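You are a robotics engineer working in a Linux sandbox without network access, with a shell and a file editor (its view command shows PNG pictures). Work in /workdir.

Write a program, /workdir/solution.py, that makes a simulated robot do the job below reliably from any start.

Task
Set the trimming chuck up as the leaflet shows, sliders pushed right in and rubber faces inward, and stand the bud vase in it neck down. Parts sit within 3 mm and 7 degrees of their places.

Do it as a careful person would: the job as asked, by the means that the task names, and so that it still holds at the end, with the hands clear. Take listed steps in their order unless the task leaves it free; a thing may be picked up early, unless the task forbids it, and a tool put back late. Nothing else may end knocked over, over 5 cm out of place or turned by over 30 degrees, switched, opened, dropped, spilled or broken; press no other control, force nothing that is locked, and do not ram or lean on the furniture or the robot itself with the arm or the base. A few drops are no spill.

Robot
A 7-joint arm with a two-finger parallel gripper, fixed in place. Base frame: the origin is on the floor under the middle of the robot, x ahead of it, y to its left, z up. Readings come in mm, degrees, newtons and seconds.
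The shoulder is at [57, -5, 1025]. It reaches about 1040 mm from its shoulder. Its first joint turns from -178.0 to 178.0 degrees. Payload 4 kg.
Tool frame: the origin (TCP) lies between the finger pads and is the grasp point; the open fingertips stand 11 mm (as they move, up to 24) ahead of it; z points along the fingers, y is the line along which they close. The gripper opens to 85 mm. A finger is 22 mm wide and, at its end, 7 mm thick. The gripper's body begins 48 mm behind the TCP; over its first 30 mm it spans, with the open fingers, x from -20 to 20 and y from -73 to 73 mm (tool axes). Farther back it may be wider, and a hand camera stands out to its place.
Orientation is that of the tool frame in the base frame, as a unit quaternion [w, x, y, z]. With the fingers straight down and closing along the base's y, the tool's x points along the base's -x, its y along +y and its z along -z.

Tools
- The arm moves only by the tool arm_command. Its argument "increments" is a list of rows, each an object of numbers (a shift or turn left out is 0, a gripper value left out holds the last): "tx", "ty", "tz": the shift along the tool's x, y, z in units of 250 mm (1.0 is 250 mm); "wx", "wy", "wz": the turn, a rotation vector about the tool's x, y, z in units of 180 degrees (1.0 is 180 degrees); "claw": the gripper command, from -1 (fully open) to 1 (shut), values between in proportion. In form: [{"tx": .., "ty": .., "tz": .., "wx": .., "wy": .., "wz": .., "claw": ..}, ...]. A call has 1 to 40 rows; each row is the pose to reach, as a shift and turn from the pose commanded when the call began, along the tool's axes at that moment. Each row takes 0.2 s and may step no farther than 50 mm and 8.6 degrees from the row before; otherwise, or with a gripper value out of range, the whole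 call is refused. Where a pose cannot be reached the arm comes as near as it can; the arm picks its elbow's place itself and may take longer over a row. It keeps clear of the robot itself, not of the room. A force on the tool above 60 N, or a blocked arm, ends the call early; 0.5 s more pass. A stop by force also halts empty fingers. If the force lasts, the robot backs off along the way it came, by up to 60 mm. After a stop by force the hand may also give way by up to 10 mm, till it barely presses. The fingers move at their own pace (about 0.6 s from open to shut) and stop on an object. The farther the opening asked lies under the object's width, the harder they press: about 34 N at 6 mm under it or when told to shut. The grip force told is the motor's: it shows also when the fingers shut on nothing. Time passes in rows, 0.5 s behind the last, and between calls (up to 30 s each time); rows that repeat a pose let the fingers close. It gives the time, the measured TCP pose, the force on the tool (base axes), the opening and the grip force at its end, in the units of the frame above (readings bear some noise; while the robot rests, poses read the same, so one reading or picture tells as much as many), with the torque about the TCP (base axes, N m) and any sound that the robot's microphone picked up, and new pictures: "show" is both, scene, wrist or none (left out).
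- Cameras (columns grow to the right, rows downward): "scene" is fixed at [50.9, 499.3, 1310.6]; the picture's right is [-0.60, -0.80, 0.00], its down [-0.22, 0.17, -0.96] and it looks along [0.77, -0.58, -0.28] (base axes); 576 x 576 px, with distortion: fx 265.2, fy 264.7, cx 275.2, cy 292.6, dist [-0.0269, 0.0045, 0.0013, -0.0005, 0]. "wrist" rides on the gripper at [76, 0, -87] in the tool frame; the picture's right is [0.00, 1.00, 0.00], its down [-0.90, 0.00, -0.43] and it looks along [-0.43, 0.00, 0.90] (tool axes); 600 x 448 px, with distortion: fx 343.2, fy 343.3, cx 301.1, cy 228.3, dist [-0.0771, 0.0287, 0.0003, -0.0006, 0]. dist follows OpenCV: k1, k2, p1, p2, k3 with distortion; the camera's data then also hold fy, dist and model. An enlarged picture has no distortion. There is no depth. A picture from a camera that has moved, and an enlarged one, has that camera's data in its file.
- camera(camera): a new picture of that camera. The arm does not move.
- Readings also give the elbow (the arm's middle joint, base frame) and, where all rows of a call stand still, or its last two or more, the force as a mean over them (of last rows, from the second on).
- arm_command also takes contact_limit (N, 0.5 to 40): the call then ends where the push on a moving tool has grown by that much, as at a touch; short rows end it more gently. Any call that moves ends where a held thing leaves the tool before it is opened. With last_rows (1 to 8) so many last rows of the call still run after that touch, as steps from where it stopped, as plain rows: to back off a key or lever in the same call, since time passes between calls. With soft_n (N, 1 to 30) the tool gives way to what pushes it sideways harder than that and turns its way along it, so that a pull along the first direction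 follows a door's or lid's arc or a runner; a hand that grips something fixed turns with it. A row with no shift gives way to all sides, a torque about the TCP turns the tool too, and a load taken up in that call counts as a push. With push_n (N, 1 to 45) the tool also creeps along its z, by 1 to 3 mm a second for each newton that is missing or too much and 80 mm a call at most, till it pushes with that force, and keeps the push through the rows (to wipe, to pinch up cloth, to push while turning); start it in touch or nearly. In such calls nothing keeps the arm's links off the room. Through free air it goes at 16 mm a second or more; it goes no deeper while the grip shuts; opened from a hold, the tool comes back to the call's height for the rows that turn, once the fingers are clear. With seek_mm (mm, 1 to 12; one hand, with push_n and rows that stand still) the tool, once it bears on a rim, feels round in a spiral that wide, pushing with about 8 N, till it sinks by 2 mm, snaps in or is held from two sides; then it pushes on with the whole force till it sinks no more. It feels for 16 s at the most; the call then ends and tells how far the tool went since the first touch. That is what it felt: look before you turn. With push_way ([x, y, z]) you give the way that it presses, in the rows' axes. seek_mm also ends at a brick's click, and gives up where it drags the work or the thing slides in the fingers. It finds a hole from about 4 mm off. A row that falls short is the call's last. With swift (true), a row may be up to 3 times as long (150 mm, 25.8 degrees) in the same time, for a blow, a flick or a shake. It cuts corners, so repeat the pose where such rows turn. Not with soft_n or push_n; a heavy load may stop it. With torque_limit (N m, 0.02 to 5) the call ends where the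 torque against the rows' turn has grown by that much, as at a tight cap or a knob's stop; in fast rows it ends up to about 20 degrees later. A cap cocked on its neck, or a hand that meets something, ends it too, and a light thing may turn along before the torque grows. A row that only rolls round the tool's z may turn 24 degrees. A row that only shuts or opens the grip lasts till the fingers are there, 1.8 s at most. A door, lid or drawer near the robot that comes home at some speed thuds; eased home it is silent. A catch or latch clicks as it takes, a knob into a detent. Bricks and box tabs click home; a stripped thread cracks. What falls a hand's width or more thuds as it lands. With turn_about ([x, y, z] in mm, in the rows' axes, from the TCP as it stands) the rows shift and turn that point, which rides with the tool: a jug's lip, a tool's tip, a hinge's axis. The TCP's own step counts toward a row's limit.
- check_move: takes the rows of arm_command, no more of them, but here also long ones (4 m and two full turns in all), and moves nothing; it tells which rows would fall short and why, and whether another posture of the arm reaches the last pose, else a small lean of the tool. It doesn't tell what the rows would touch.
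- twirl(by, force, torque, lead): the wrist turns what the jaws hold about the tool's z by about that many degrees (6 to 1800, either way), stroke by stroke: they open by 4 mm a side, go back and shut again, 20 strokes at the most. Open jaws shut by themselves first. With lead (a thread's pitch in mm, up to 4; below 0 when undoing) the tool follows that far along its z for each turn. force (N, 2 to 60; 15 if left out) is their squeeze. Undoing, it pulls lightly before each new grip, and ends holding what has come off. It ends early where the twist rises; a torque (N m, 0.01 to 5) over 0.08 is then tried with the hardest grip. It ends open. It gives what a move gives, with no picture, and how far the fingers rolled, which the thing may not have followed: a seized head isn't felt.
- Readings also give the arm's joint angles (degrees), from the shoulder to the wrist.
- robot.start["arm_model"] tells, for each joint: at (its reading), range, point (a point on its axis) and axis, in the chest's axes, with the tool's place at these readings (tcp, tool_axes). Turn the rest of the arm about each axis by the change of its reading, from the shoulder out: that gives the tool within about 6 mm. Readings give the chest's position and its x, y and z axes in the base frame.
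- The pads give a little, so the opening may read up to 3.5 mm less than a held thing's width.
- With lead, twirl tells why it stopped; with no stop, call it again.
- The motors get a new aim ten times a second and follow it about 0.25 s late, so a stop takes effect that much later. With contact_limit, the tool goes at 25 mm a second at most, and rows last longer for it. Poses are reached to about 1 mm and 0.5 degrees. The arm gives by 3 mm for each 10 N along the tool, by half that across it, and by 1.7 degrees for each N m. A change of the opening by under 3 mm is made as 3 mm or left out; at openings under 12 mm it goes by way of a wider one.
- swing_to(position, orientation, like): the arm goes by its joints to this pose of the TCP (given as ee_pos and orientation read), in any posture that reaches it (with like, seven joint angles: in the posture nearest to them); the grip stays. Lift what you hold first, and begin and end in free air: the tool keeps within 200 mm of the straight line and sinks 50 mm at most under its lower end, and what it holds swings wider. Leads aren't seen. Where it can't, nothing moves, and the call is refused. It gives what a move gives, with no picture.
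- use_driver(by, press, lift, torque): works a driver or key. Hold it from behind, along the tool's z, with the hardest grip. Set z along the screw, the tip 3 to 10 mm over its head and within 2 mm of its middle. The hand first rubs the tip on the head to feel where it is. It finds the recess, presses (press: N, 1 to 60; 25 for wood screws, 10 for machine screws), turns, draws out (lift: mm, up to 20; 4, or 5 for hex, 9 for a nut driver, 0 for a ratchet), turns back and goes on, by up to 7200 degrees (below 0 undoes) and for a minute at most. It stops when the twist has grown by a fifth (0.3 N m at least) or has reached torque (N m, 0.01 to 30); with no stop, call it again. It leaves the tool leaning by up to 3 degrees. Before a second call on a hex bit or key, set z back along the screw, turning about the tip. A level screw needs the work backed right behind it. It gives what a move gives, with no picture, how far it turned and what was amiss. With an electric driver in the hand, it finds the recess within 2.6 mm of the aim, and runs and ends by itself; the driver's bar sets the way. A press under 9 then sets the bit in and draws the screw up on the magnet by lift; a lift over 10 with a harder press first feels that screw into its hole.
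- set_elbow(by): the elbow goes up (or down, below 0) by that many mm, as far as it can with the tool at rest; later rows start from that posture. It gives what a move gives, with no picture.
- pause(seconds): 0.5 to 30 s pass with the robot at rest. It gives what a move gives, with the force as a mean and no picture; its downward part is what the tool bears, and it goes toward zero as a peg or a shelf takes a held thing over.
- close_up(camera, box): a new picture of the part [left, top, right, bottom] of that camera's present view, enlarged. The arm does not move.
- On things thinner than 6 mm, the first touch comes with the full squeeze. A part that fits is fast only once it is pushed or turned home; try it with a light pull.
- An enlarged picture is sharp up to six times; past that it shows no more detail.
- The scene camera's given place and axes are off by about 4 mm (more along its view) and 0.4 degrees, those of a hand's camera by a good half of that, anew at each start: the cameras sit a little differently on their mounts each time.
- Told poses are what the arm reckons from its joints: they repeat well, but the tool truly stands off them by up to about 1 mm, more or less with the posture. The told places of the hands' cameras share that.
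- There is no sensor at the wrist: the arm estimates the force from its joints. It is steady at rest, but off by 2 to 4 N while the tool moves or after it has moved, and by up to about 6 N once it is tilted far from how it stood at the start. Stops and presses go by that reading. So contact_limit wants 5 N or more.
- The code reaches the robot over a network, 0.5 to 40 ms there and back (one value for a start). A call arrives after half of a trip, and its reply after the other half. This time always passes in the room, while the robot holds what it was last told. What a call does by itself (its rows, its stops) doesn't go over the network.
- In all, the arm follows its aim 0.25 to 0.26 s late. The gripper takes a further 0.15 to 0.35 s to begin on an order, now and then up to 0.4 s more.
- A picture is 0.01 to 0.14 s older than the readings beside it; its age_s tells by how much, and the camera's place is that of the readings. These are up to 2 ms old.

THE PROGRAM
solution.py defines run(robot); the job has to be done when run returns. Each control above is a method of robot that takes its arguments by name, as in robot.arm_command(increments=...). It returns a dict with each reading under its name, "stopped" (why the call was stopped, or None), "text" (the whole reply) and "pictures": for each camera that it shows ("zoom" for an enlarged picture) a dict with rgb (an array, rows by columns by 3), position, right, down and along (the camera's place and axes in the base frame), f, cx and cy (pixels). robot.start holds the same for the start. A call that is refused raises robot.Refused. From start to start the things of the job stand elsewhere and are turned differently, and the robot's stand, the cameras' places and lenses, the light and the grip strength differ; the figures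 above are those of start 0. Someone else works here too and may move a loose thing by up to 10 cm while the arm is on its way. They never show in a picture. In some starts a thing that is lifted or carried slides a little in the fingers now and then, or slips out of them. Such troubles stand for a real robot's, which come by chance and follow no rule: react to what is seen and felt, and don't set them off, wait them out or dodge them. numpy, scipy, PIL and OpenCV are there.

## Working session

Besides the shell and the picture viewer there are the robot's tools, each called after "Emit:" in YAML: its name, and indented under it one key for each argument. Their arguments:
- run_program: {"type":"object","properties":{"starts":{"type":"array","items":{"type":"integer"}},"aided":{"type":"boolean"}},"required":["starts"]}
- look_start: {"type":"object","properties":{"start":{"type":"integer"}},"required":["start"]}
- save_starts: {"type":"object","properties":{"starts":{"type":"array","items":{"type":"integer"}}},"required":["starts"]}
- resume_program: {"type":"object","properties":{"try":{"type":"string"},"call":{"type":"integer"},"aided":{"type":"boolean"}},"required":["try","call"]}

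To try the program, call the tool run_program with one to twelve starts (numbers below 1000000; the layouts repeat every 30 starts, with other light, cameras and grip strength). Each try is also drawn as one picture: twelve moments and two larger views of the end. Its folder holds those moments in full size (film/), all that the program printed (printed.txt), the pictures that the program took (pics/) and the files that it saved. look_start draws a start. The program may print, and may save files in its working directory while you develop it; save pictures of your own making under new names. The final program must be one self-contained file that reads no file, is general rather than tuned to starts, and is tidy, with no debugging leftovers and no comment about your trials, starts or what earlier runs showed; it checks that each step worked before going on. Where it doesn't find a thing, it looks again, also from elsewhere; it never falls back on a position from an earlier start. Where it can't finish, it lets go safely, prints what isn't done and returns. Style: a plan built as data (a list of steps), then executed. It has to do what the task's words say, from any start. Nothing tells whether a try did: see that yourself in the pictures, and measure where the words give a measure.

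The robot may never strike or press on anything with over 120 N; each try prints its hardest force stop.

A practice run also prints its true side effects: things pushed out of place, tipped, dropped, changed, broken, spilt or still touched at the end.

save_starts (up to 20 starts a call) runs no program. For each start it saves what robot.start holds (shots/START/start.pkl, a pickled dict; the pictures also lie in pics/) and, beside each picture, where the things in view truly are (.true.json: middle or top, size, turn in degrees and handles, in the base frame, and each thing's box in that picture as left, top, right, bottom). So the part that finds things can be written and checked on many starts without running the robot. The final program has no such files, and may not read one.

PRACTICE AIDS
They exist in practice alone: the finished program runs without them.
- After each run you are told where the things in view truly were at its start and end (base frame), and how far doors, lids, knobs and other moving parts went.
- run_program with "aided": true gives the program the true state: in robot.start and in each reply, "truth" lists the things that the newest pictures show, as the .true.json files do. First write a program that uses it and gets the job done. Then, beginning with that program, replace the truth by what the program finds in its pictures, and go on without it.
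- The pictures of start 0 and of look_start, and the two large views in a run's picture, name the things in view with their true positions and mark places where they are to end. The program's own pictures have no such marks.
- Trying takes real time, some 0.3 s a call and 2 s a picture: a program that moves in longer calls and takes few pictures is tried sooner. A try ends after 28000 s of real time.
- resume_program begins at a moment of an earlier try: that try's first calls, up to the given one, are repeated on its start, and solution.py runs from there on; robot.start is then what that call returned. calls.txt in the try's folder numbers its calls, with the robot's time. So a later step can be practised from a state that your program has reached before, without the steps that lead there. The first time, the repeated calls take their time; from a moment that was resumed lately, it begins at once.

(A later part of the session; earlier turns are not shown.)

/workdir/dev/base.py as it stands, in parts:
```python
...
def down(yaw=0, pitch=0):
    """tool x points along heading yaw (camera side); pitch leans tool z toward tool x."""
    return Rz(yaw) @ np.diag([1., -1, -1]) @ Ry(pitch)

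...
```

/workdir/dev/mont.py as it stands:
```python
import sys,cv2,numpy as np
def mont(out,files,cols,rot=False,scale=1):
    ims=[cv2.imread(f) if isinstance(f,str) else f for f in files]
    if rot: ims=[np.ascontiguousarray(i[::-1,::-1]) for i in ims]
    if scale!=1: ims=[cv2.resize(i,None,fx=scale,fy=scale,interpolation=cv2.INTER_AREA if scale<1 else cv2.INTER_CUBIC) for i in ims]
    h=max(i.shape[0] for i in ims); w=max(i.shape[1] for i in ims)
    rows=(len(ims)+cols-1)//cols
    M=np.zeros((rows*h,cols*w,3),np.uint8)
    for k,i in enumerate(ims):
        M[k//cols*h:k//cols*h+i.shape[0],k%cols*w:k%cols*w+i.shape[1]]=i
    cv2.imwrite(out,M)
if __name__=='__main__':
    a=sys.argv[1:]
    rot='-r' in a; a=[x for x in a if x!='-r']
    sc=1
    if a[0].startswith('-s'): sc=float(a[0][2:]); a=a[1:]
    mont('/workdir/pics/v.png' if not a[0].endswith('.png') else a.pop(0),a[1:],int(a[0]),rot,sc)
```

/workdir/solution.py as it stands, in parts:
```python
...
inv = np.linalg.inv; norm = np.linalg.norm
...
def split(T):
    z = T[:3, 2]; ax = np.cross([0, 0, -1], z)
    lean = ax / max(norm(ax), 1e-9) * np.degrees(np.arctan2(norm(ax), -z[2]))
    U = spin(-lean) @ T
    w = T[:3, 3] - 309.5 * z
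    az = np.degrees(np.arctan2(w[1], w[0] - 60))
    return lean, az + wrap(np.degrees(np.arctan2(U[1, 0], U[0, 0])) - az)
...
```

```bash
mkdir -p /workdir/dev/src; cd /workdir/dev/src
cat > 1_frames.py <<'EOF'
"""Sets up the trimming chuck (sliders, rods, jaws) and stands the bud vase in it, neck down.

Lengths are in mm and angles in degrees. A pose is a 4 x 4 matrix, in the base frame unless said.
The wrist camera finds the parts by fitting their shapes to its pictures; PLAN, at the end of the
file, lists the steps.
"""
from dataclasses import dataclass
from functools import cached_property, lru_cache
from itertools import product

import cv2
import numpy as np
from numpy.linalg import inv, norm
from scipy import ndimage
from scipy.spatial import ConvexHull
from scipy.spatial.transform import Rotation


class Trouble(Exception):
    """A step did not go as it should."""


# ---------------------------------------------------------------------------------------- poses

def frame(rotation=np.eye(3), origin=(0, 0, 0)):
    pose = np.eye(4)
    pose[:3, :3], pose[:3, 3] = rotation, origin
    return pose


def shift(x=0.0, y=0.0, z=0.0):
    return frame(origin=(x, y, z))


def spin(vector):
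    return frame(cv2.Rodrigues(np.radians(np.asarray(vector, float)))[0])


def turn(x=0.0, y=0.0, z=0.0):
    return spin((x, y, z))


def twist(six):
    return shift(*six[:3]) @ spin(six[3:6])


def rotvec(pose):
    return Rotation.from_matrix(pose[:3, :3]).as_rotvec(degrees=True)


def apply(pose, points):
    return np.asarray(points, float) @ pose[:3, :3].T + pose[:3, 3]


def wrap(angle):
    return (angle + 180) % 360 - 180


def heading(vector):
    return np.degrees(np.arctan2(vector[1], vector[0]))


def apart(a, b):
    """The distance and the angle between two poses."""
    return norm(a[:3, 3] - b[:3, 3]), norm(rotvec(inv(a) @ b))


EOF
cat > 2_shapes.py <<'EOF'
# --------------------------------------------------------------------------------------- shapes

def box(x0, x1, y0, y1, z0, z1):
    return np.array(list(product((x0, x1), (y0, y1), (z0, z1))), float)


def rectangle(a, b, x=0.0):
    return [(x + a, b), (x - a, b), (x - a, -b), (x + a, -b)]


def arc(radius, angles):
    return [(radius * np.cos(a), radius * np.sin(a)) for a in np.radians(angles)]


def prism(corners, z0, z1):
    return np.array([(x, y, z) for x, y in corners for z in (z0, z1)], float)


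def chain(corners, z, trim=0.0):
    """The edges from corner to corner at one height, each shortened at both ends."""
    points = np.array([(x, y, z) for x, y in corners], float)
    ways = [(b - a) / norm(b - a) for a, b in zip(points, points[1:])]
    return [(a + trim * way, b - trim * way) for a, b, way in zip(points, points[1:], ways)]


def ring(corners, z, trim=0.0):
    return chain(corners + corners[:1], z, trim)


def posts(corners, z0, z1):
    return [((x, y, z0), (x, y, z1)) for x, y in corners]


def half_spaces(corners):
    return np.unique(ConvexHull(corners).equations.round(6), axis=0)


def yaws(count):
    return [turn(z=360 * k / count) for k in range(count)]


class Shape:
    """A rigid thing: convex pieces with their colours, and the edges that a picture shows of it.

    likes: turns after which it looks the same; rests: turns in which it can lie on a flat top;
    holds: (closing direction about z, width there, point between the pads, bites beyond it).
    """

    def __init__(self, name, pieces, edges, solids=None, likes=None, rests=(), holds=(), spacing=1.5):
        self.name, self.pieces, self.holds = name, pieces, holds
        self.solids = [half_spaces(s) for s in solids or [corners for corners, _ in pieces]]
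        self.corners = np.vstack([corners for corners, _ in pieces])
        self.middle = (self.corners.min(0) + self.corners.max(0)) / 2
        self.radius = norm(self.corners - self.middle, axis=1).max()
        self.colour = pieces[0][1]
        self.likes = [shift(*self.middle) @ like @ shift(*-self.middle) for like in likes or [np.eye(4)]]
        self.rests = [self.laid(rest) for rest in [np.eye(4), *rests]]
        points, tangents = [], []
        for a, b in np.array(edges, float):
            count = max(1, round(norm(b - a) / spacing))
            points += [a + (b - a) * (0.08 + 0.84 * (k + 0.5) / count) for k in range(count)]
            tangents += [(b - a) / norm(b - a)] * count
        self.points, self.tangents = np.array(points), np.array(tangents)

    def laid(self, rotation):
        """The pose with this turn in which the thing lies on the plane z = 0, over the origin."""
        pose = rotation @ shift(*-self.middle)
        return shift(z=-apply(pose, self.corners)[:, 2].min()) @ pose

    def outline(self, eye):
        """Points on the edges that may show from eye, and the edges' directions there."""
        return self.points, self.tangents


class Round(Shape):
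    """A thing turned about z, given by its profile of (radius, height)."""

    def __init__(self, name, profile, waist, colour, **rest):
        around = np.arange(0, 360, 15)
        pieces = [(np.array([(x, y, z) for r, z in part for x, y in arc(r, around)]), colour)
                  for part in (profile[waist:], profile[:waist + 1])]
        super().__init__(name, pieces, ring(arc(profile[-1][0], np.arange(0, 360, 6)), profile[-1][1]), **rest)
        radii, heights = np.array(profile, float).T
        self.heights = np.arange(0.5, heights[-1], 1.0)
        self.radii = ndimage.gaussian_filter1d(np.interp(self.heights, heights, radii), 1.0, mode='nearest')
        self.solids = [half_spaces(pieces[0][0] * (0.97, 0.97, 1))]

    def outline(self, eye):
        slope = np.gradient(self.radii, self.heights)
        cosine = (self.radii - slope * (self.heights - eye[2])) / max(norm(eye[:2]), 1e-6)
        seen = abs(cosine) < 1
        points, tangents = [self.points], [self.tangents]
        for side in (1, -1):
            angle = np.radians(heading(eye)) + side * np.arccos(cosine[seen])
            outward = np.c_[np.cos(angle), np.sin(angle)]
            points.append(np.c_[outward * self.radii[seen, None], self.heights[seen]])
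            along = np.cross(np.c_[outward, -slope[seen]], points[-1] - eye)
            tangents.append(along / norm(along, axis=1, keepdims=True))
        return np.vstack(points), np.vstack(tangents)


PLATE_RADIUS, HUB_TOP, SLOT_FLOOR = 115.0, 27.0, 12.2
SLOT_MOUTH, SLOT_HOME = 98.0, 56.0            # a slider's distance from the plate's middle
ROD_FOOT, JAW_FOOT, JAW_HOLE = 28.2, 82.2, 8.0
BLOCK_HOLES = [shift(x, 0, 6) for x in (-36, 0, 36)]


def make_plate():
    hub = arc(40 / np.cos(np.pi / 6), np.arange(30, 390, 60))
    rim = arc(PLATE_RADIUS, np.linspace(9, 111, 35))
    edges, solids = ring(hub, HUB_TOP), [prism(hub, 0, HUB_TOP)]
    slot = chain(rim, 25) + chain(arc(PLATE_RADIUS, np.linspace(-7, 7, 6)), 12.5)
    walls = [prism(rim[::3] + [rim[-1], (113, 15.8), (9.1, 15.8), (-42.8, 105.8)], 0, 25)]
    for side in (1, -1):
        for x0, y0, x1, y1, z in ((40, 11.1, 73, 11.1, 27), (40, 18.7, 78, 18.7, 27), (78, 15.1, 78, 18.7, 27),
                                  (78, 15.8, 113, 15.8, 25), (78, 15.8, 113, 15.8, 12.5)):
            slot += chain([(x0, side * y0), (x1, side * y1)], z)
        walls.append(box(40, 73, side * 11.1, side * 18.7, 22, 27))
    for third in yaws(3):
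        edges += [apply(third, edge) for edge in slot]
        solids += [apply(third, wall) for wall in walls]
    disc = prism(arc(PLATE_RADIUS, np.arange(0, 360, 10)), 0, HUB_TOP)
    return Shape('plate', [(disc, 'grey')], edges, solids, likes=yaws(3), spacing=3.0)


def make_slider():
    edges = (ring(rectangle(15.2, 9.2), 36, 1.5) + ring(rectangle(16, 15), 5, 3) + ring(rectangle(16, 15), 0, 3)
             + ring(rectangle(6.9, 6.9), 36) + ring(rectangle(5.3, 5.3), 34.5) + posts(rectangle(15.6, 9.6), 7, 34))
    foot = box(-16, 16, -15, 15, 0, 5)
    solids = [foot, box(-15.4, 15.4, -9.4, 9.4, 0, 33.5)]
    for side in (1, -1):
        solids += [box(side * 6.3, side * 15.4, -9.4, 9.4, 0, 36), box(-15.4, 15.4, side * 6.3, side * 9.4, 0, 36)]
    return Shape('slider', [(box(-16, 16, -10, 10, 0, 36), 'blue'), (foot, 'blue')], edges, solids, likes=yaws(2),
                 rests=[turn(y=90), turn(x=99.2), turn(x=180)],
                 holds=[(0, 20, (0, 0, 26), (7, 3, -1)), (90, 32, (0, 0, 26), (7, 3, -1))])


def make_rod():
    edges = ring(rectangle(4.3, 4.3), 70) + ring(rectangle(4.3, 4.3), 0) + posts(rectangle(5, 5), 2, 68)
    return Shape('rod', [(box(-5, 5, -5, 5, 0, 70), 'steel')], edges, [box(-5, 5, -5, 5, 1, 69)],
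                 likes=[yaw @ end for end in (np.eye(4), turn(x=180)) for yaw in yaws(4)], rests=[turn(y=90)],
                 holds=[(0, 10, (0, 0, 56), (10, 6, 2, -3, -7))])


def make_jaw():
    body = rectangle(16.75, 11, 2.25)
    rubber = np.vstack([box(-19, -14.5, -10.5, 10.5, 0, 20), [(-14.5, 10.5, 28), (-14.5, -10.5, 28)]])
    edges = (ring(rectangle(16.3, 10.55, 2.25), 27.65) + ring(body, 0) + posts(body, 1, 27)
             + ring(rectangle(6.9, 6.9, JAW_HOLE), 0) + posts([(-19, 10.5), (-19, -10.5)], 0, 20)
             + chain([(-19, 10.5), (-19, -10.5)], 0) + chain([(-19, 10.5), (-19, -10.5)], 20))
    pieces = [(prism(body, 0, 28), 'orange'), (rubber, 'dark')]
    return Shape('jaw', pieces, edges, [prism(body, 0, 27.5), rubber],
                 rests=[turn(x=90), turn(x=-90), turn(x=180), turn(y=90), turn(y=-90)],
                 holds=[(0, 22, (3, 0, 14), (7, 3, -1)), (90, 38, (0, 0, 14), (7, 3, -1))])


def make_block():
    edges = ring(rectangle(57.5, 23), 24, 4) + ring(rectangle(57.5, 23), 0, 4)
    for hole in BLOCK_HOLES:
        edges += ring(rectangle(6.7, 6.7, hole[0, 3]), 24)
    return Shape('block', [(box(-57.5, 57.5, -23, 23, 0, 24), 'wood')], edges, likes=yaws(2), spacing=2.5)


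def make_vase():
    profile = [(13, 0), (14.5, 1.5), (14.5, 3), (12, 8), (11.5, 24), (13.5, 30), (24, 47), (28, 55), (28, 97),
               (25.5, 103), (22.5, 106)]
    return Round('vase', profile, 4, 'clay', likes=yaws(24), rests=[turn(y=90)],
                 holds=[(0, 56, (0, 0, 93), (6, 3)), (0, 56, (0, 0, 76), (12,))])


PLATE, SLIDER, ROD, JAW, BLOCK, VASE = make_plate(), make_slider(), make_rod(), make_jaw(), make_block(), make_vase()


def seat(shape, slot):
    """Where a part belongs, in the plate's frame."""
    along = {SLIDER: shift(SLOT_HOME, 0, SLOT_FLOOR), ROD: shift(SLOT_HOME, 0, ROD_FOOT),
             JAW: shift(SLOT_HOME - JAW_HOLE, 0, JAW_FOOT), VASE: shift(z=HUB_TOP)}
    return turn(z=120 * slot) @ along[shape]


def fingertip(gap):
    """How far the fingertips stand ahead of the TCP."""
    return min(24.0, 11 + 57.15 * (np.sqrt(1 - (gap / 114.3 - 0.096) ** 2) - 0.76))


def finger_boxes(gap):
    """Pads, backings and knuckles, in the tool frame."""
    tip, half = fingertip(gap), gap / 2
    return [box(-x, x, side * (half + y0), side * (half + y1), tip - z0, tip - z1) for side in (1, -1)
            for x, y0, y1, z0, z1 in ((11, 0, 7.5, 38, 0), (8, 7, 14, 38, 6), (15, 1, 31, 56, 33))]


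def palm_boxes(gap):
    """Links, body, camera and wrist, in the tool frame."""
    wide = 54 + gap / 4
    return [box(-20, 20, -wide, wide, -100, -48), box(-45, 45, -48, 48, -330, -98), box(-52, -27, -20, 20, -120, -76),
            box(35, 102, -26, 26, -129, -76), box(35, 81, -50, 50, -167, -135)]


@dataclass(eq=False)
class Thing:
    shape: Shape
    pose: np.ndarray

    @property
    def middle(self):
        return apply(self.pose, self.shape.middle)

    @property
    def upright(self):
        return self.pose[2, 2] > 0.97


EOF
cat > 5_reach.py <<'EOF'
# ---------------------------------------------------------------------------------------- reach

SHOULDER = np.array([60.0, 0.0, 1025.0])
UPPER_ARM, FOREARM, HAND_LENGTH, STRETCH = 420.8, 314.3, 309.5, 718.0
DOWN = turn(x=180)


def wrist_of(pose):
    """The wrist's place, seen from the shoulder."""
    return pose[:3, 3] - HAND_LENGTH * pose[:3, 2] - SHOULDER


def lean_and_yaw(pose):
    """Splits a hand pose into a lean off the vertical and a yaw that is within the last joint's range."""
    fingers = pose[:3, 2]
    axis = np.array([fingers[1], -fingers[0], 0.0])
    lean = axis / max(norm(axis), 1e-9) * np.degrees(np.arctan2(norm(axis), -fingers[2]))
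    bearing = heading(wrist_of(pose))
    return lean, bearing + wrap(heading((spin(-lean) @ pose)[:3, 0]) - bearing)


def strain(pose):
    """How awkward a hand pose is for the arm with its elbow up; infinite where it cannot be taken."""
    wrist, fingers = wrist_of(pose), pose[:3, 2]
    span, level = norm(wrist), norm(wrist[:2])
    if span > STRETCH or level < 230 or fingers[2] > 0.05:
        return np.inf
    outward = np.r_[wrist[:2] / level, 0]
    slope = np.arctan2(wrist[2], level) - np.arccos((span ** 2 + FOREARM ** 2 - UPPER_ARM ** 2) / (2 * span * FOREARM))
    forearm = np.cos(slope) * outward + (0, 0, np.sin(slope))
    under = np.sin(slope) * outward - (0, 0, np.cos(slope))
    bend = np.degrees(np.arccos(np.clip(forearm @ fingers, -1, 1)))
    roll = abs(lean_and_yaw(pose)[1] - heading(wrist))
    if not 14 < bend < 110 or fingers @ under < 0.05 or roll > 176:
        return np.inf
    return max(0, span - 700) / 25 + max(0, 28 - bend) / 12 + max(0, roll - 90) / 70


def within_reach(pose):
    """The pose, drawn level towards the shoulder as far as the arm's length demands."""
    wrist = wrist_of(pose)
    level = np.sqrt(max((STRETCH + 3) ** 2 - wrist[2] ** 2, 1.0))
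    return shift(*wrist[:2] * min(0.0, level / norm(wrist[:2]) - 1)) @ pose


def between(a, b, step=40.0, angle_step=7.5):
    """The rows that lead from pose a straight to pose b."""
    (lean_a, yaw_a), (lean_b, yaw_b) = lean_and_yaw(a), lean_and_yaw(b)
    way, lean, yaw = b[:3, 3] - a[:3, 3], lean_b - lean_a, yaw_b - yaw_a
    count = int(np.ceil(max(1, norm(way) / step, (norm(lean) + abs(yaw)) / angle_step)))
    return [shift(*a[:3, 3] + u * way) @ spin(lean_a + u * lean) @ turn(z=yaw_a + u * yaw) @ DOWN
            for u in np.arange(1, count + 1) / count]


def looking_at(point, distance, yaw, lean):
    """A hand pose whose camera sees the point ahead of the fingers; yaw and lean count from the arm's plane."""
    camera, sight = np.array([76.0, 0, -87]), np.array([-0.24, 0, 0.97])
    rotation = turn(z=heading(point - SHOULDER)) @ turn(y=-lean) @ turn(z=yaw) @ DOWN
    return shift(*point - apply(rotation, camera + distance * sight)) @ rotation


EOF
cat > 7_arm.py <<'EOF'
# ------------------------------------------------------------------------------------------ arm

class Arm:
    """The robot's controls in terms of poses. aim is the commanded pose, pose the measured one."""

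    def __init__(self, robot):
        self.robot, self.camera = robot, Camera()
        self.note(robot.start)
        self.aim = self.pose

    def note(self, reply):
        w, x, y, z = reply['orientation']
        self.pose = frame(Rotation.from_quat([x, y, z, w]).as_matrix(), reply['ee_pos'])
        self.gap = reply['finger_gap']
        return reply

    def follow(self, poses, **options):
        """Runs through the poses; tells whether the last one was reached without a stop."""
        for first in range(0, len(poses), 40):
            part = poses[first:first + 40]
            steps = [inv(self.aim) @ pose for pose in part]
            rows = [dict(zip(('tx', 'ty', 'tz', 'wx', 'wy', 'wz'), np.r_[s[:3, 3] / 250, rotvec(s) / 180].tolist()))
                    for s in steps]
            reply = self.note(self.robot.arm_command(increments=rows, **options))
            if reply['stopped'] or 'out of reach' in reply['text']:
                self.aim = self.pose
                return False
            self.aim = part[-1]
        return True

    def swing(self, pose, posture):
        x, y, z, w = Rotation.from_matrix(pose[:3, :3]).as_quat().tolist()
        self.note(self.robot.swing_to(position=pose[:3, 3].tolist(), orientation=[w, x, y, z], like=posture))
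        self.aim = pose

    def grip(self, gap):
        self.note(self.robot.arm_command(increments=[{'claw': float(np.clip(1 - gap / 42.5, -1, 1))}]))

    def picture(self):
        return View(self.robot.camera(camera='wrist')['pictures']['wrist'], self.pose, self.gap, self.camera)

    def close_up(self, points):
        """An enlarged picture of the part of the view that holds these points."""
        lens = self.robot.start['pictures']['wrist']
        size = np.array(lens['rgb'].shape[1::-1], float)
        seen = apply(inv(self.pose @ self.camera.mount @ self.camera.offset), points)
        pixels = seen[:, :2] / np.maximum(seen[:, 2:], 1.0) * lens['f'] + (lens['cx'], lens['cy'])
        low, high = np.clip([pixels.min(0), pixels.max(0)], 0, size)
        half = size / 2 * np.clip(((high - low + 12) / size).max(), 1 / 6, 0.98)
        middle = np.clip((low + high) / 2, half, size - half)
        reply = self.robot.close_up(camera='wrist', box=np.r_[middle - half, middle + half].round().astype(int).tolist())
        return View(reply['pictures']['zoom'], self.pose, self.gap, self.camera)


EOF
cat > 3_vision.py <<'EOF'
# --------------------------------------------------------------------------------------- vision

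class Camera:
    """What is known of the wrist camera: its told mount, the error of that, and its colour cast."""

    def __init__(self):
        self.mount = shift(76, 0, -87) @ turn(y=-25.5) @ turn(z=90)
        self.offset = np.eye(4)
        self.gain = np.ones(3)


class View:
    def __init__(self, picture, tool, gap, camera):
        pass
EOF
cat > ../log.py <<'EOF'

# ---- development wrapper (not part of the final program)
import pickle as _pk, traceback as _tb
class _Log:
    def __init__(s, robot):
        s._r = robot; s.start = robot.start; s.Refused = robot.Refused; s.f = open('log.pkl', 'wb'); s.last = robot.start
        s._put('start', {}, robot.start)
    def _put(s, name, kw, r):
        r = dict(r); s.last = r
        if r.get('pictures'):
            r['pictures'] = {k: {**p, 'rgb': cv2.imencode('.png', p['rgb'])[1]} for k, p in r['pictures'].items()}
        _pk.dump((name, kw, r), s.f); s.f.flush()
    def __getattr__(s, name):
        def call(**kw):
            r = getattr(s._r, name)(**kw); s._put(name, kw, r); return r
        return call
_run = run
def run(robot):
    global _ROBOT
    _ROBOT = _Log(robot)
    _run(_ROBOT)
EOF
cd /workdir; cat dev/src/[12357]_*.py > solution.py; cat >> solution.py <<'EOF'
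def run(robot):
    a = Arm(robot)
    a.swing(shift(480, 0, 1120) @ DOWN, [0, 20, 0, 70, 0, 90, 0])
    a.grip(85)
    T = {}
    for x, y, p in ((470, -40, 18), (540, -40, 35), (540, 300, 35), (470, 300, 18)):
        G = shift(x, y, 1120) @ DOWN @ turn(y=p)
        ok = a.follow(between(a.aim, G) + [G]); a.picture()
        if not ok: print('short', x, y)
        for o in _ROBOT.last['truth']: T[o['name']] = o
    c = np.array([*T['chuck plate']['centre'][:2], 765.])
    for yaw, lean in ((0, 35), (90, 0), (0, 0), (-90, 0)):
        G = next(g for g in (looking_at(c, 350, yaw, l) for l in range(lean, 60, 5)) if strain(g) < 9)
        ok = a.follow(between(a.aim, G) + [G])
        a.close_up(apply(shift(*c[:2], 740), PLATE.corners))
        if not ok: print('short', yaw, lean)
EOF
cat dev/log.py >> solution.py
python3 - <<'EOF'
import solution as s, numpy as np
np.set_printoptions(suppress=True,precision=2)
print(s.Camera().mount)
for c in ([720,105,765],[513,0,765],[680,300,765]):
  c=np.array(c,float)
  for yaw, lean in ((0, 35), (90, 0), (0, 0), (-90, 0)):
    l=next(l for l in range(lean,60,5) if s.strain(s.looking_at(c,350,yaw,l))<9); g=s.looking_at(c,350,yaw,l)
    print(c,yaw,l,g[:3,3],g[:3,2],s.strain(g))
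for x, y, p in ((470, -40, 18), (540, -40, 35), (540, 300, 35), (470, 300, 18)):
    print(s.strain(s.shift(x, y, 1120) @ s.DOWN @ s.turn(y=p)))
EOF
```

```text
[[  0.    -0.9   -0.43  76.  ]
 [  1.     0.     0.     0.  ]
 [  0.    -0.43   0.9  -87.  ]
 [  0.     0.     0.     1.  ]]
[720. 105. 765.] 0 35 [583.44  83.27 976.42] [ 0.57  0.09 -0.82] 1.062622564405262
[720. 105. 765.] 90 5 [ 697.01  109.44 1016.54] [ 0.09  0.01 -1.  ] 0.0
[720. 105. 765.] 0 5 [ 706.14  102.79 1017.24] [ 0.09  0.01 -1.  ] 0.0
[720. 105. 765.] -90 5 [ 699.52   93.64 1016.54] [ 0.09  0.01 -1.  ] 0.0Traceback (most recent call last):
  File "<stdin>", line 7, in <module>
StopIteration
```

```bash
cd /workdir; python3 - <<'EOF'
s=open('solution.py').read()
s=s.replace("((0, 35), (90, 0), (0, 0), (-90, 0))","((0, 35), (90, 0), (0, -15), (-90, 0))").replace("for l in range(lean, 60, 5))","for l in sorted(range(-20, 60, 5), key=lambda l: abs(l - lean)))")
open('solution.py','w').write(s)
EOF
python3 - <<'EOF'
import solution as s, numpy as np
np.set_printoptions(suppress=True,precision=2)
for c in ([720,105,765],[513,0,765],[680,300,765]):
  c=np.array(c,float)
  for yaw, lean in ((0, 35), (90, 0), (0, -15), (-90, 0)):
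    l=next(l for l in sorted(range(-20,60,5),key=lambda l:abs(l-lean)) if s.strain(s.looking_at(c,350,yaw,l))<9); g=s.looking_at(c,350,yaw,l)
    print(c,yaw,l,g[:3,3],g[:3,2],s.strain(g))
for x, y, p in ((470, -40, 18), (540, -40, 35), (540, 300, 35), (470, 300, 18)):
    print(s.strain(s.shift(x, y, 1120) @ s.DOWN @ s.turn(y=p)))
EOF
```

```text
[720. 105. 765.] 0 35 [583.44  83.27 976.42] [ 0.57  0.09 -0.82] 1.062622564405262
[720. 105. 765.] 90 5 [ 697.01  109.44 1016.54] [ 0.09  0.01 -1.  ] 0.0
[720. 105. 765.] 0 5 [ 706.14  102.79 1017.24] [ 0.09  0.01 -1.  ] 0.0
[720. 105. 765.] -90 5 [ 699.52   93.64 1016.54] [ 0.09  0.01 -1.  ] 0.0
[513.   0. 765.] 0 20 [ 434.16    0.   1005.01] [ 0.34 -0.   -0.94] 0.0
[513.   0. 765.] 90 0 [ 513.     8.  1017.5] [ 0. -0. -1.] 0.0
[513.   0. 765.] 0 -15 [ 586.08    0.   1006.83] [-0.26 -0.   -0.97] 0.0
[513.   0. 765.] -90 0 [ 513.    -8.  1017.5] [-0. -0. -1.] 0.0
[680. 300. 765.] 0 35 [555.53 239.77 976.42] [ 0.52  0.25 -0.82] 0.9671802557607245
[680. 300. 765.] 90 5 [ 656.71  297.62 1016.54] [ 0.08  0.04 -1.  ] 0.2646447882630582
[680. 300. 765.] 0 5 [ 667.36  293.89 1017.24] [ 0.08  0.04 -1.  ] 0.5635322607088983
[680. 300. 765.] -90 5 [ 663.67  283.21 1016.54] [ 0.08  0.04 -1.  ] 0.2646447882630582
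0.0
0.0
0.0
0.0
```

Emit:
run_program:
  starts: [30,59]
  aided: true

```text
start 30: the program ran to its end; ended at 28 s after 18 calls; force stops 0; side effects: none; picture: runs/013_start30/film.png
truly, at the start (base frame, mm): chuck plate middle [720.0, 105.0, 753.0], turned -90.0 degrees; chuck slider middle [649.0, 336.0, 758.0], turned 144.0 degrees; square rod middle [578.0, -98.0, 781.0], turned -80.0 degrees; chuck jaw middle [571.0, 279.0, 754.0], turned 166.0 degrees; chuck slider middle [627.0, 279.0, 758.0], turned -1.0 degrees; square rod middle [585.0, -134.0, 781.0], turned -80.0 degrees; chuck jaw middle [727.0, 342.0, 754.0], turned 91.0 degrees; chuck slider middle [800.0, 269.0, 758.0], turned 52.0 degrees; square rod middle [591.0, -169.0, 781.0], turned -80.0 degrees; chuck jaw middle [556.0, 94.0, 754.0], turned -78.0 degrees; upturned bud vase middle [731.0, -120.0, 793.0], turned -54.0 degrees; rod block middle [585.0, -134.0, 752.0], turned -80.0 degrees; bisque collar middle [696.0, -73.0, 755.0], turned -85.0 degrees; torn screen middle [750.0, -270.0, 760.0], turned -90.0 degrees
truly, at the end (base frame, mm): chuck plate middle [720.0, 105.0, 753.0], turned -90.0 degrees; chuck slider middle [649.0, 336.0, 758.0], turned 144.0 degrees; square rod middle [578.0, -98.0, 781.0], turned -80.0 degrees; chuck jaw middle [571.0, 279.0, 754.0], turned 166.0 degrees; chuck slider middle [627.0, 279.0, 758.0], turned -1.0 degrees; square rod middle [585.0, -134.0, 781.0], turned -80.0 degrees; chuck jaw middle [727.0, 342.0, 754.0], turned 91.0 degrees; chuck slider middle [800.0, 269.0, 758.0], turned 52.0 degrees; square rod middle [591.0, -169.0, 781.0], turned -80.0 degrees; chuck jaw middle [556.0, 94.0, 754.0], turned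 -78.0 degrees; upturned bud vase middle [731.0, -120.0, 793.0], turned -54.0 degrees; bisque collar middle [696.0, -73.0, 755.0], turned -85.0 degrees; leaflet middle [971.0, 56.0, 873.0], turned -87.0 degrees; rod block middle [585.0, -134.0, 752.0], turned -80.0 degrees

start 59: the program ran to its end; ended at 28 s after 18 calls; force stops 0; side effects: none; picture: runs/013_start59/film.png
truly, at the start (base frame, mm): chuck plate middle [513.0, 239.0, 753.0], turned -42.0 degrees; chuck slider middle [313.0, 354.0, 758.0], turned -135.0 degrees; square rod middle [532.0, 8.0, 781.0], turned -28.0 degrees; chuck jaw middle [237.0, 322.0, 754.0], turned -75.0 degrees; chuck slider middle [443.0, 464.0, 758.0], turned 17.0 degrees; square rod middle [564.0, -9.0, 781.0], turned -28.0 degrees; chuck jaw middle [374.0, 493.0, 754.0], turned 19.0 degrees; chuck slider middle [376.0, 377.0, 758.0], turned -143.0 degrees; square rod middle [596.0, -26.0, 781.0], turned -28.0 degrees; chuck jaw middle [545.0, 523.0, 754.0], turned 178.0 degrees; upturned bud vase middle [711.0, 149.0, 793.0], turned -90.0 degrees
truly, at the end (base frame, mm): chuck plate middle [513.0, 239.0, 753.0], turned -42.0 degrees; chuck slider middle [313.0, 354.0, 758.0], turned -135.0 degrees; square rod middle [532.0, 8.0, 781.0], turned -28.0 degrees; chuck jaw middle [237.0, 322.0, 754.0], turned -75.0 degrees; chuck slider middle [443.0, 464.0, 758.0], turned 17.0 degrees; square rod middle [564.0, -9.0, 781.0], turned -28.0 degrees; chuck jaw middle [374.0, 493.0, 754.0], turned 19.0 degrees; chuck slider middle [376.0, 377.0, 758.0], turned -143.0 degrees; square rod middle [596.0, -26.0, 781.0], turned -28.0 degrees; chuck jaw middle [545.0, 523.0, 754.0], turned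 178.0 degrees; upturned bud vase middle [711.0, 149.0, 793.0], turned -90.0 degrees; bisque collar middle [668.0, 118.0, 755.0], turned -19.0 degrees; leaflet middle [769.0, 384.0, 873.0], turned -50.0 degrees; rod block middle [564.0, -9.0, 752.0], turned -28.0 degrees
```

```bash
cd /workdir; python3 dev/mont.py -r -s0.7 pics/a.png 4 $(ls runs/013_start30/pics/*.png | grep -v 000_) $(ls runs/013_start59/pics/*.png | grep -v 000_)
```

```text
(no output)
```

View /workdir/pics/a.png

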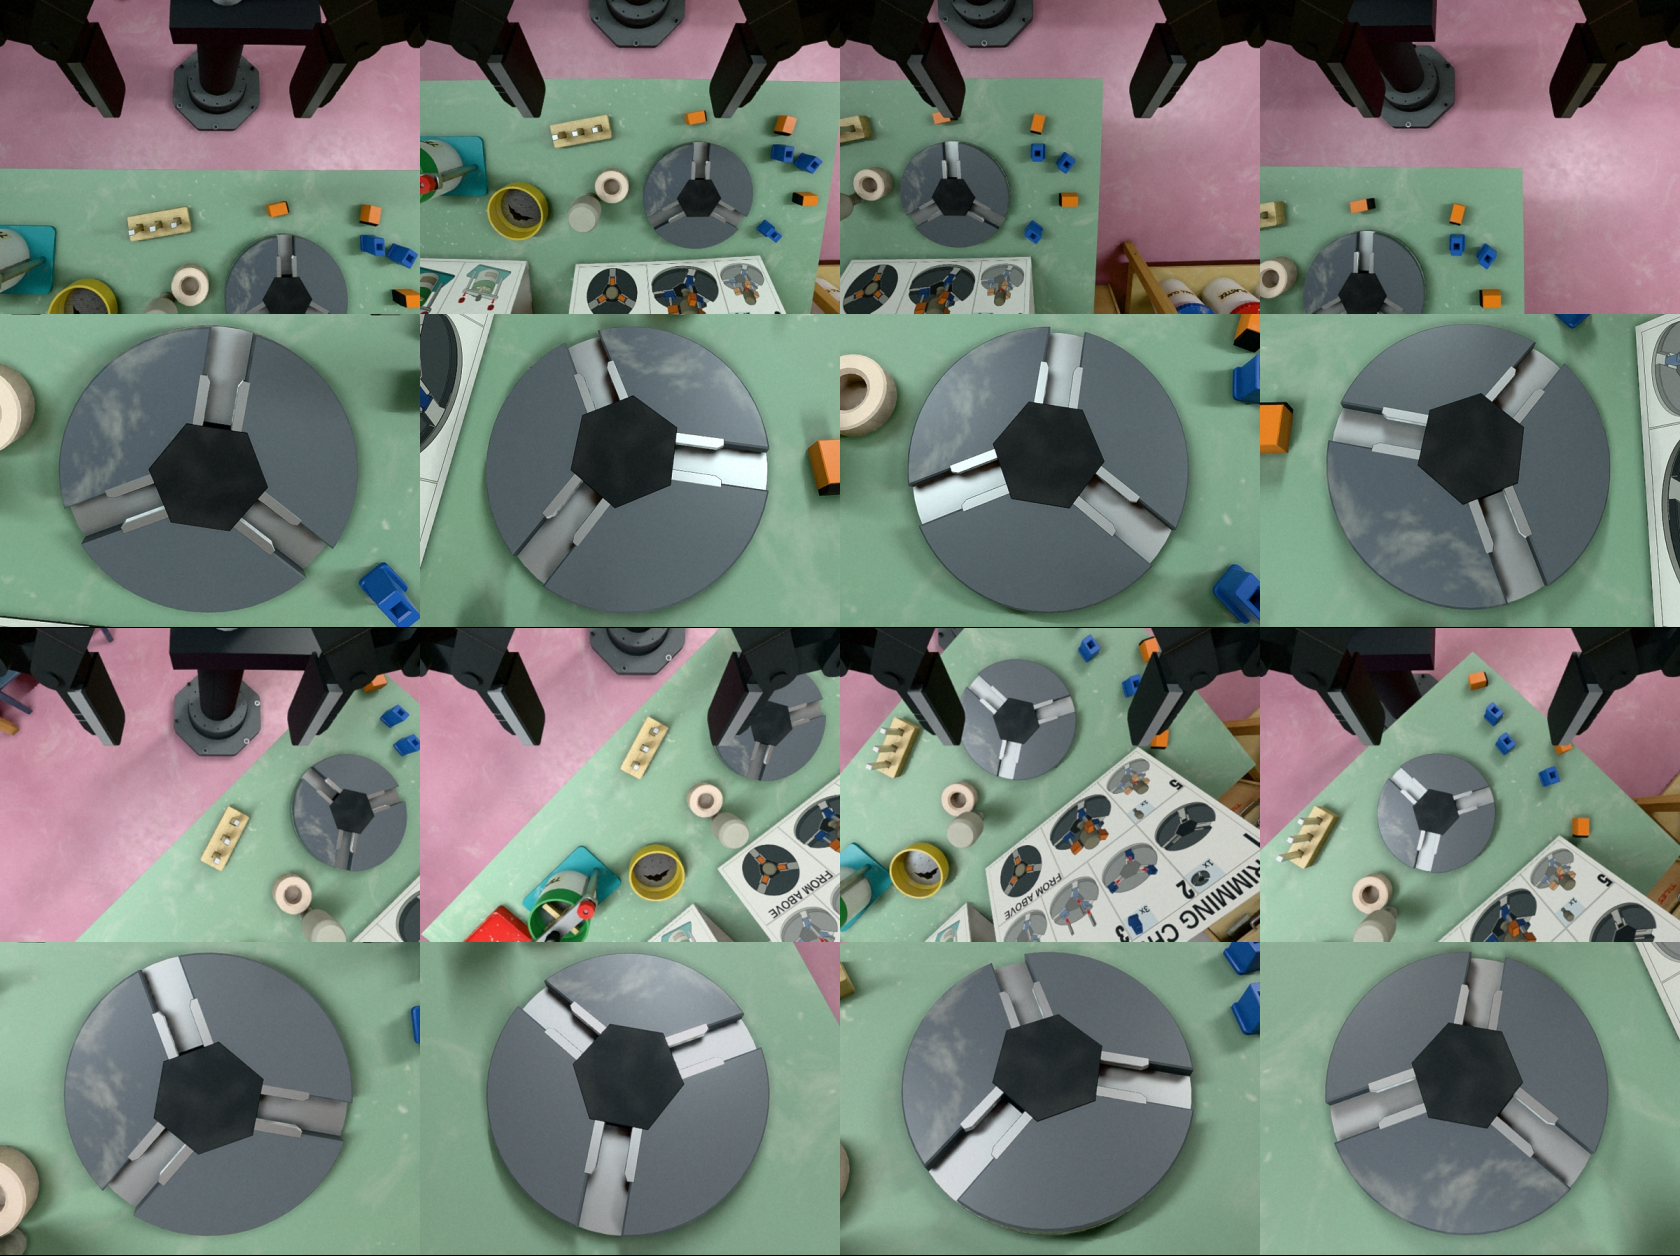

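```bash
cd /workdir; python3 - <<'EOF'
s=open('solution.py').read()
s=s.replace("for x, y, p in ((470, -40, 18), (540, -40, 35), (540, 300, 35), (470, 300, 18)):","for y, x, p in ((-14, 470, 20), (-14, 540, 35), (12, 540, 35), (12, 470, 20), (38, 470, 20), (38, 540, 35)):").replace("G = shift(x, y, 1120) @ DOWN @ turn(y=p)","G = turn(z=y) @ shift(x, 0, 1120) @ DOWN @ turn(y=p)")
open('solution.py','w').write(s)
EOF
python3 - <<'EOF'
import re,numpy as np
cur=None;L={}
for l in open('/workdir/truth.txt'):
    if l.startswith('=='): cur=int(l.split()[1]); L[cur]=[]
    else:
        m=re.match(r'\s+([a-z ]+) \[([^\]]*)\] \[[^\]]*\] (\S+)',l)
        if m: L[cur].append((m[1],np.array(eval(m[2])),float(m[3])))
for k,v in L.items():
    P=[(n,c,y) for n,c,y in v if n in('chuck jaw','chuck slider','upturned bud vase','rod block','chuck plate')]
    b=[np.degrees(np.arctan2(c[1],c[0])) for n,c,y in P]; r=[np.hypot(c[0]-60,c[1]) for n,c,y in P]
    pl=[(round(np.hypot(c[0]-60,c[1])),y) for n,c,y in P if n=='chuck plate']
    print(k,len(P),round(min(b)),round(max(b)),round(min(r)),round(max(r)),pl,end=' | ')
EOF
```

```text
0 9 -13 27 505 787 [(668, -90.0)] | 1 9 -21 34 454 734 [(480, -87.0)] | 2 9 -6 41 445 820 [(635, -89.0)] | 3 9 -9 37 425 746 [(581, -90.0)] | 4 9 -4 41 393 711 [(600, -94.0)] | 5 9 -21 24 433 682 [(602, -93.0)] | 6 8 -13 34 349 709 [(513, -90.0)] | 7 8 1 47 486 698 [(567, -178.0)] | 8 9 -7 34 507 815 [(629, -90.0)] | 9 9 -10 31 443 768 [(619, -90.0)] | 10 9 -15 24 420 754 [(631, -87.0)] | 11 9 -18 23 457 805 [(618, -86.0)] | 12 8 -15 31 457 758 [(581, -93.0)] | 13 9 -9 42 421 744 [(599, -88.0)] | 14 9 -12 32 401 714 [(547, -91.0)] | 15 8 -4 34 444 773 [(625, -4.0)] | 16 9 -4 33 500 852 [(691, -90.0)] | 17 9 -17 34 344 651 [(536, -90.0)] | 18 9 -5 43 382 716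 [(586, -85.0)] | 19 8 -21 31 338 622 [(498, -88.0)] | 20 9 -14 38 420 643 [(454, 92.0)] | 21 8 -5 40 474 811 [(609, -88.0)] | 22 8 -10 37 508 767 [(558, -87.0)] | 23 9 -22 27 439 729 [(610, -90.0)] | 24 9 -14 33 394 748 [(564, -99.0)] | 25 9 -15 42 428 690 [(498, -91.0)] | 26 8 -4 41 430 762 [(623, -92.0)] | 27 9 -7 30 477 784 [(680, -91.0)] | 28 8 -3 34 526 895 [(629, -90.0)] | 29 8 12 54 367 713 [(512, -42.0)] | 
```

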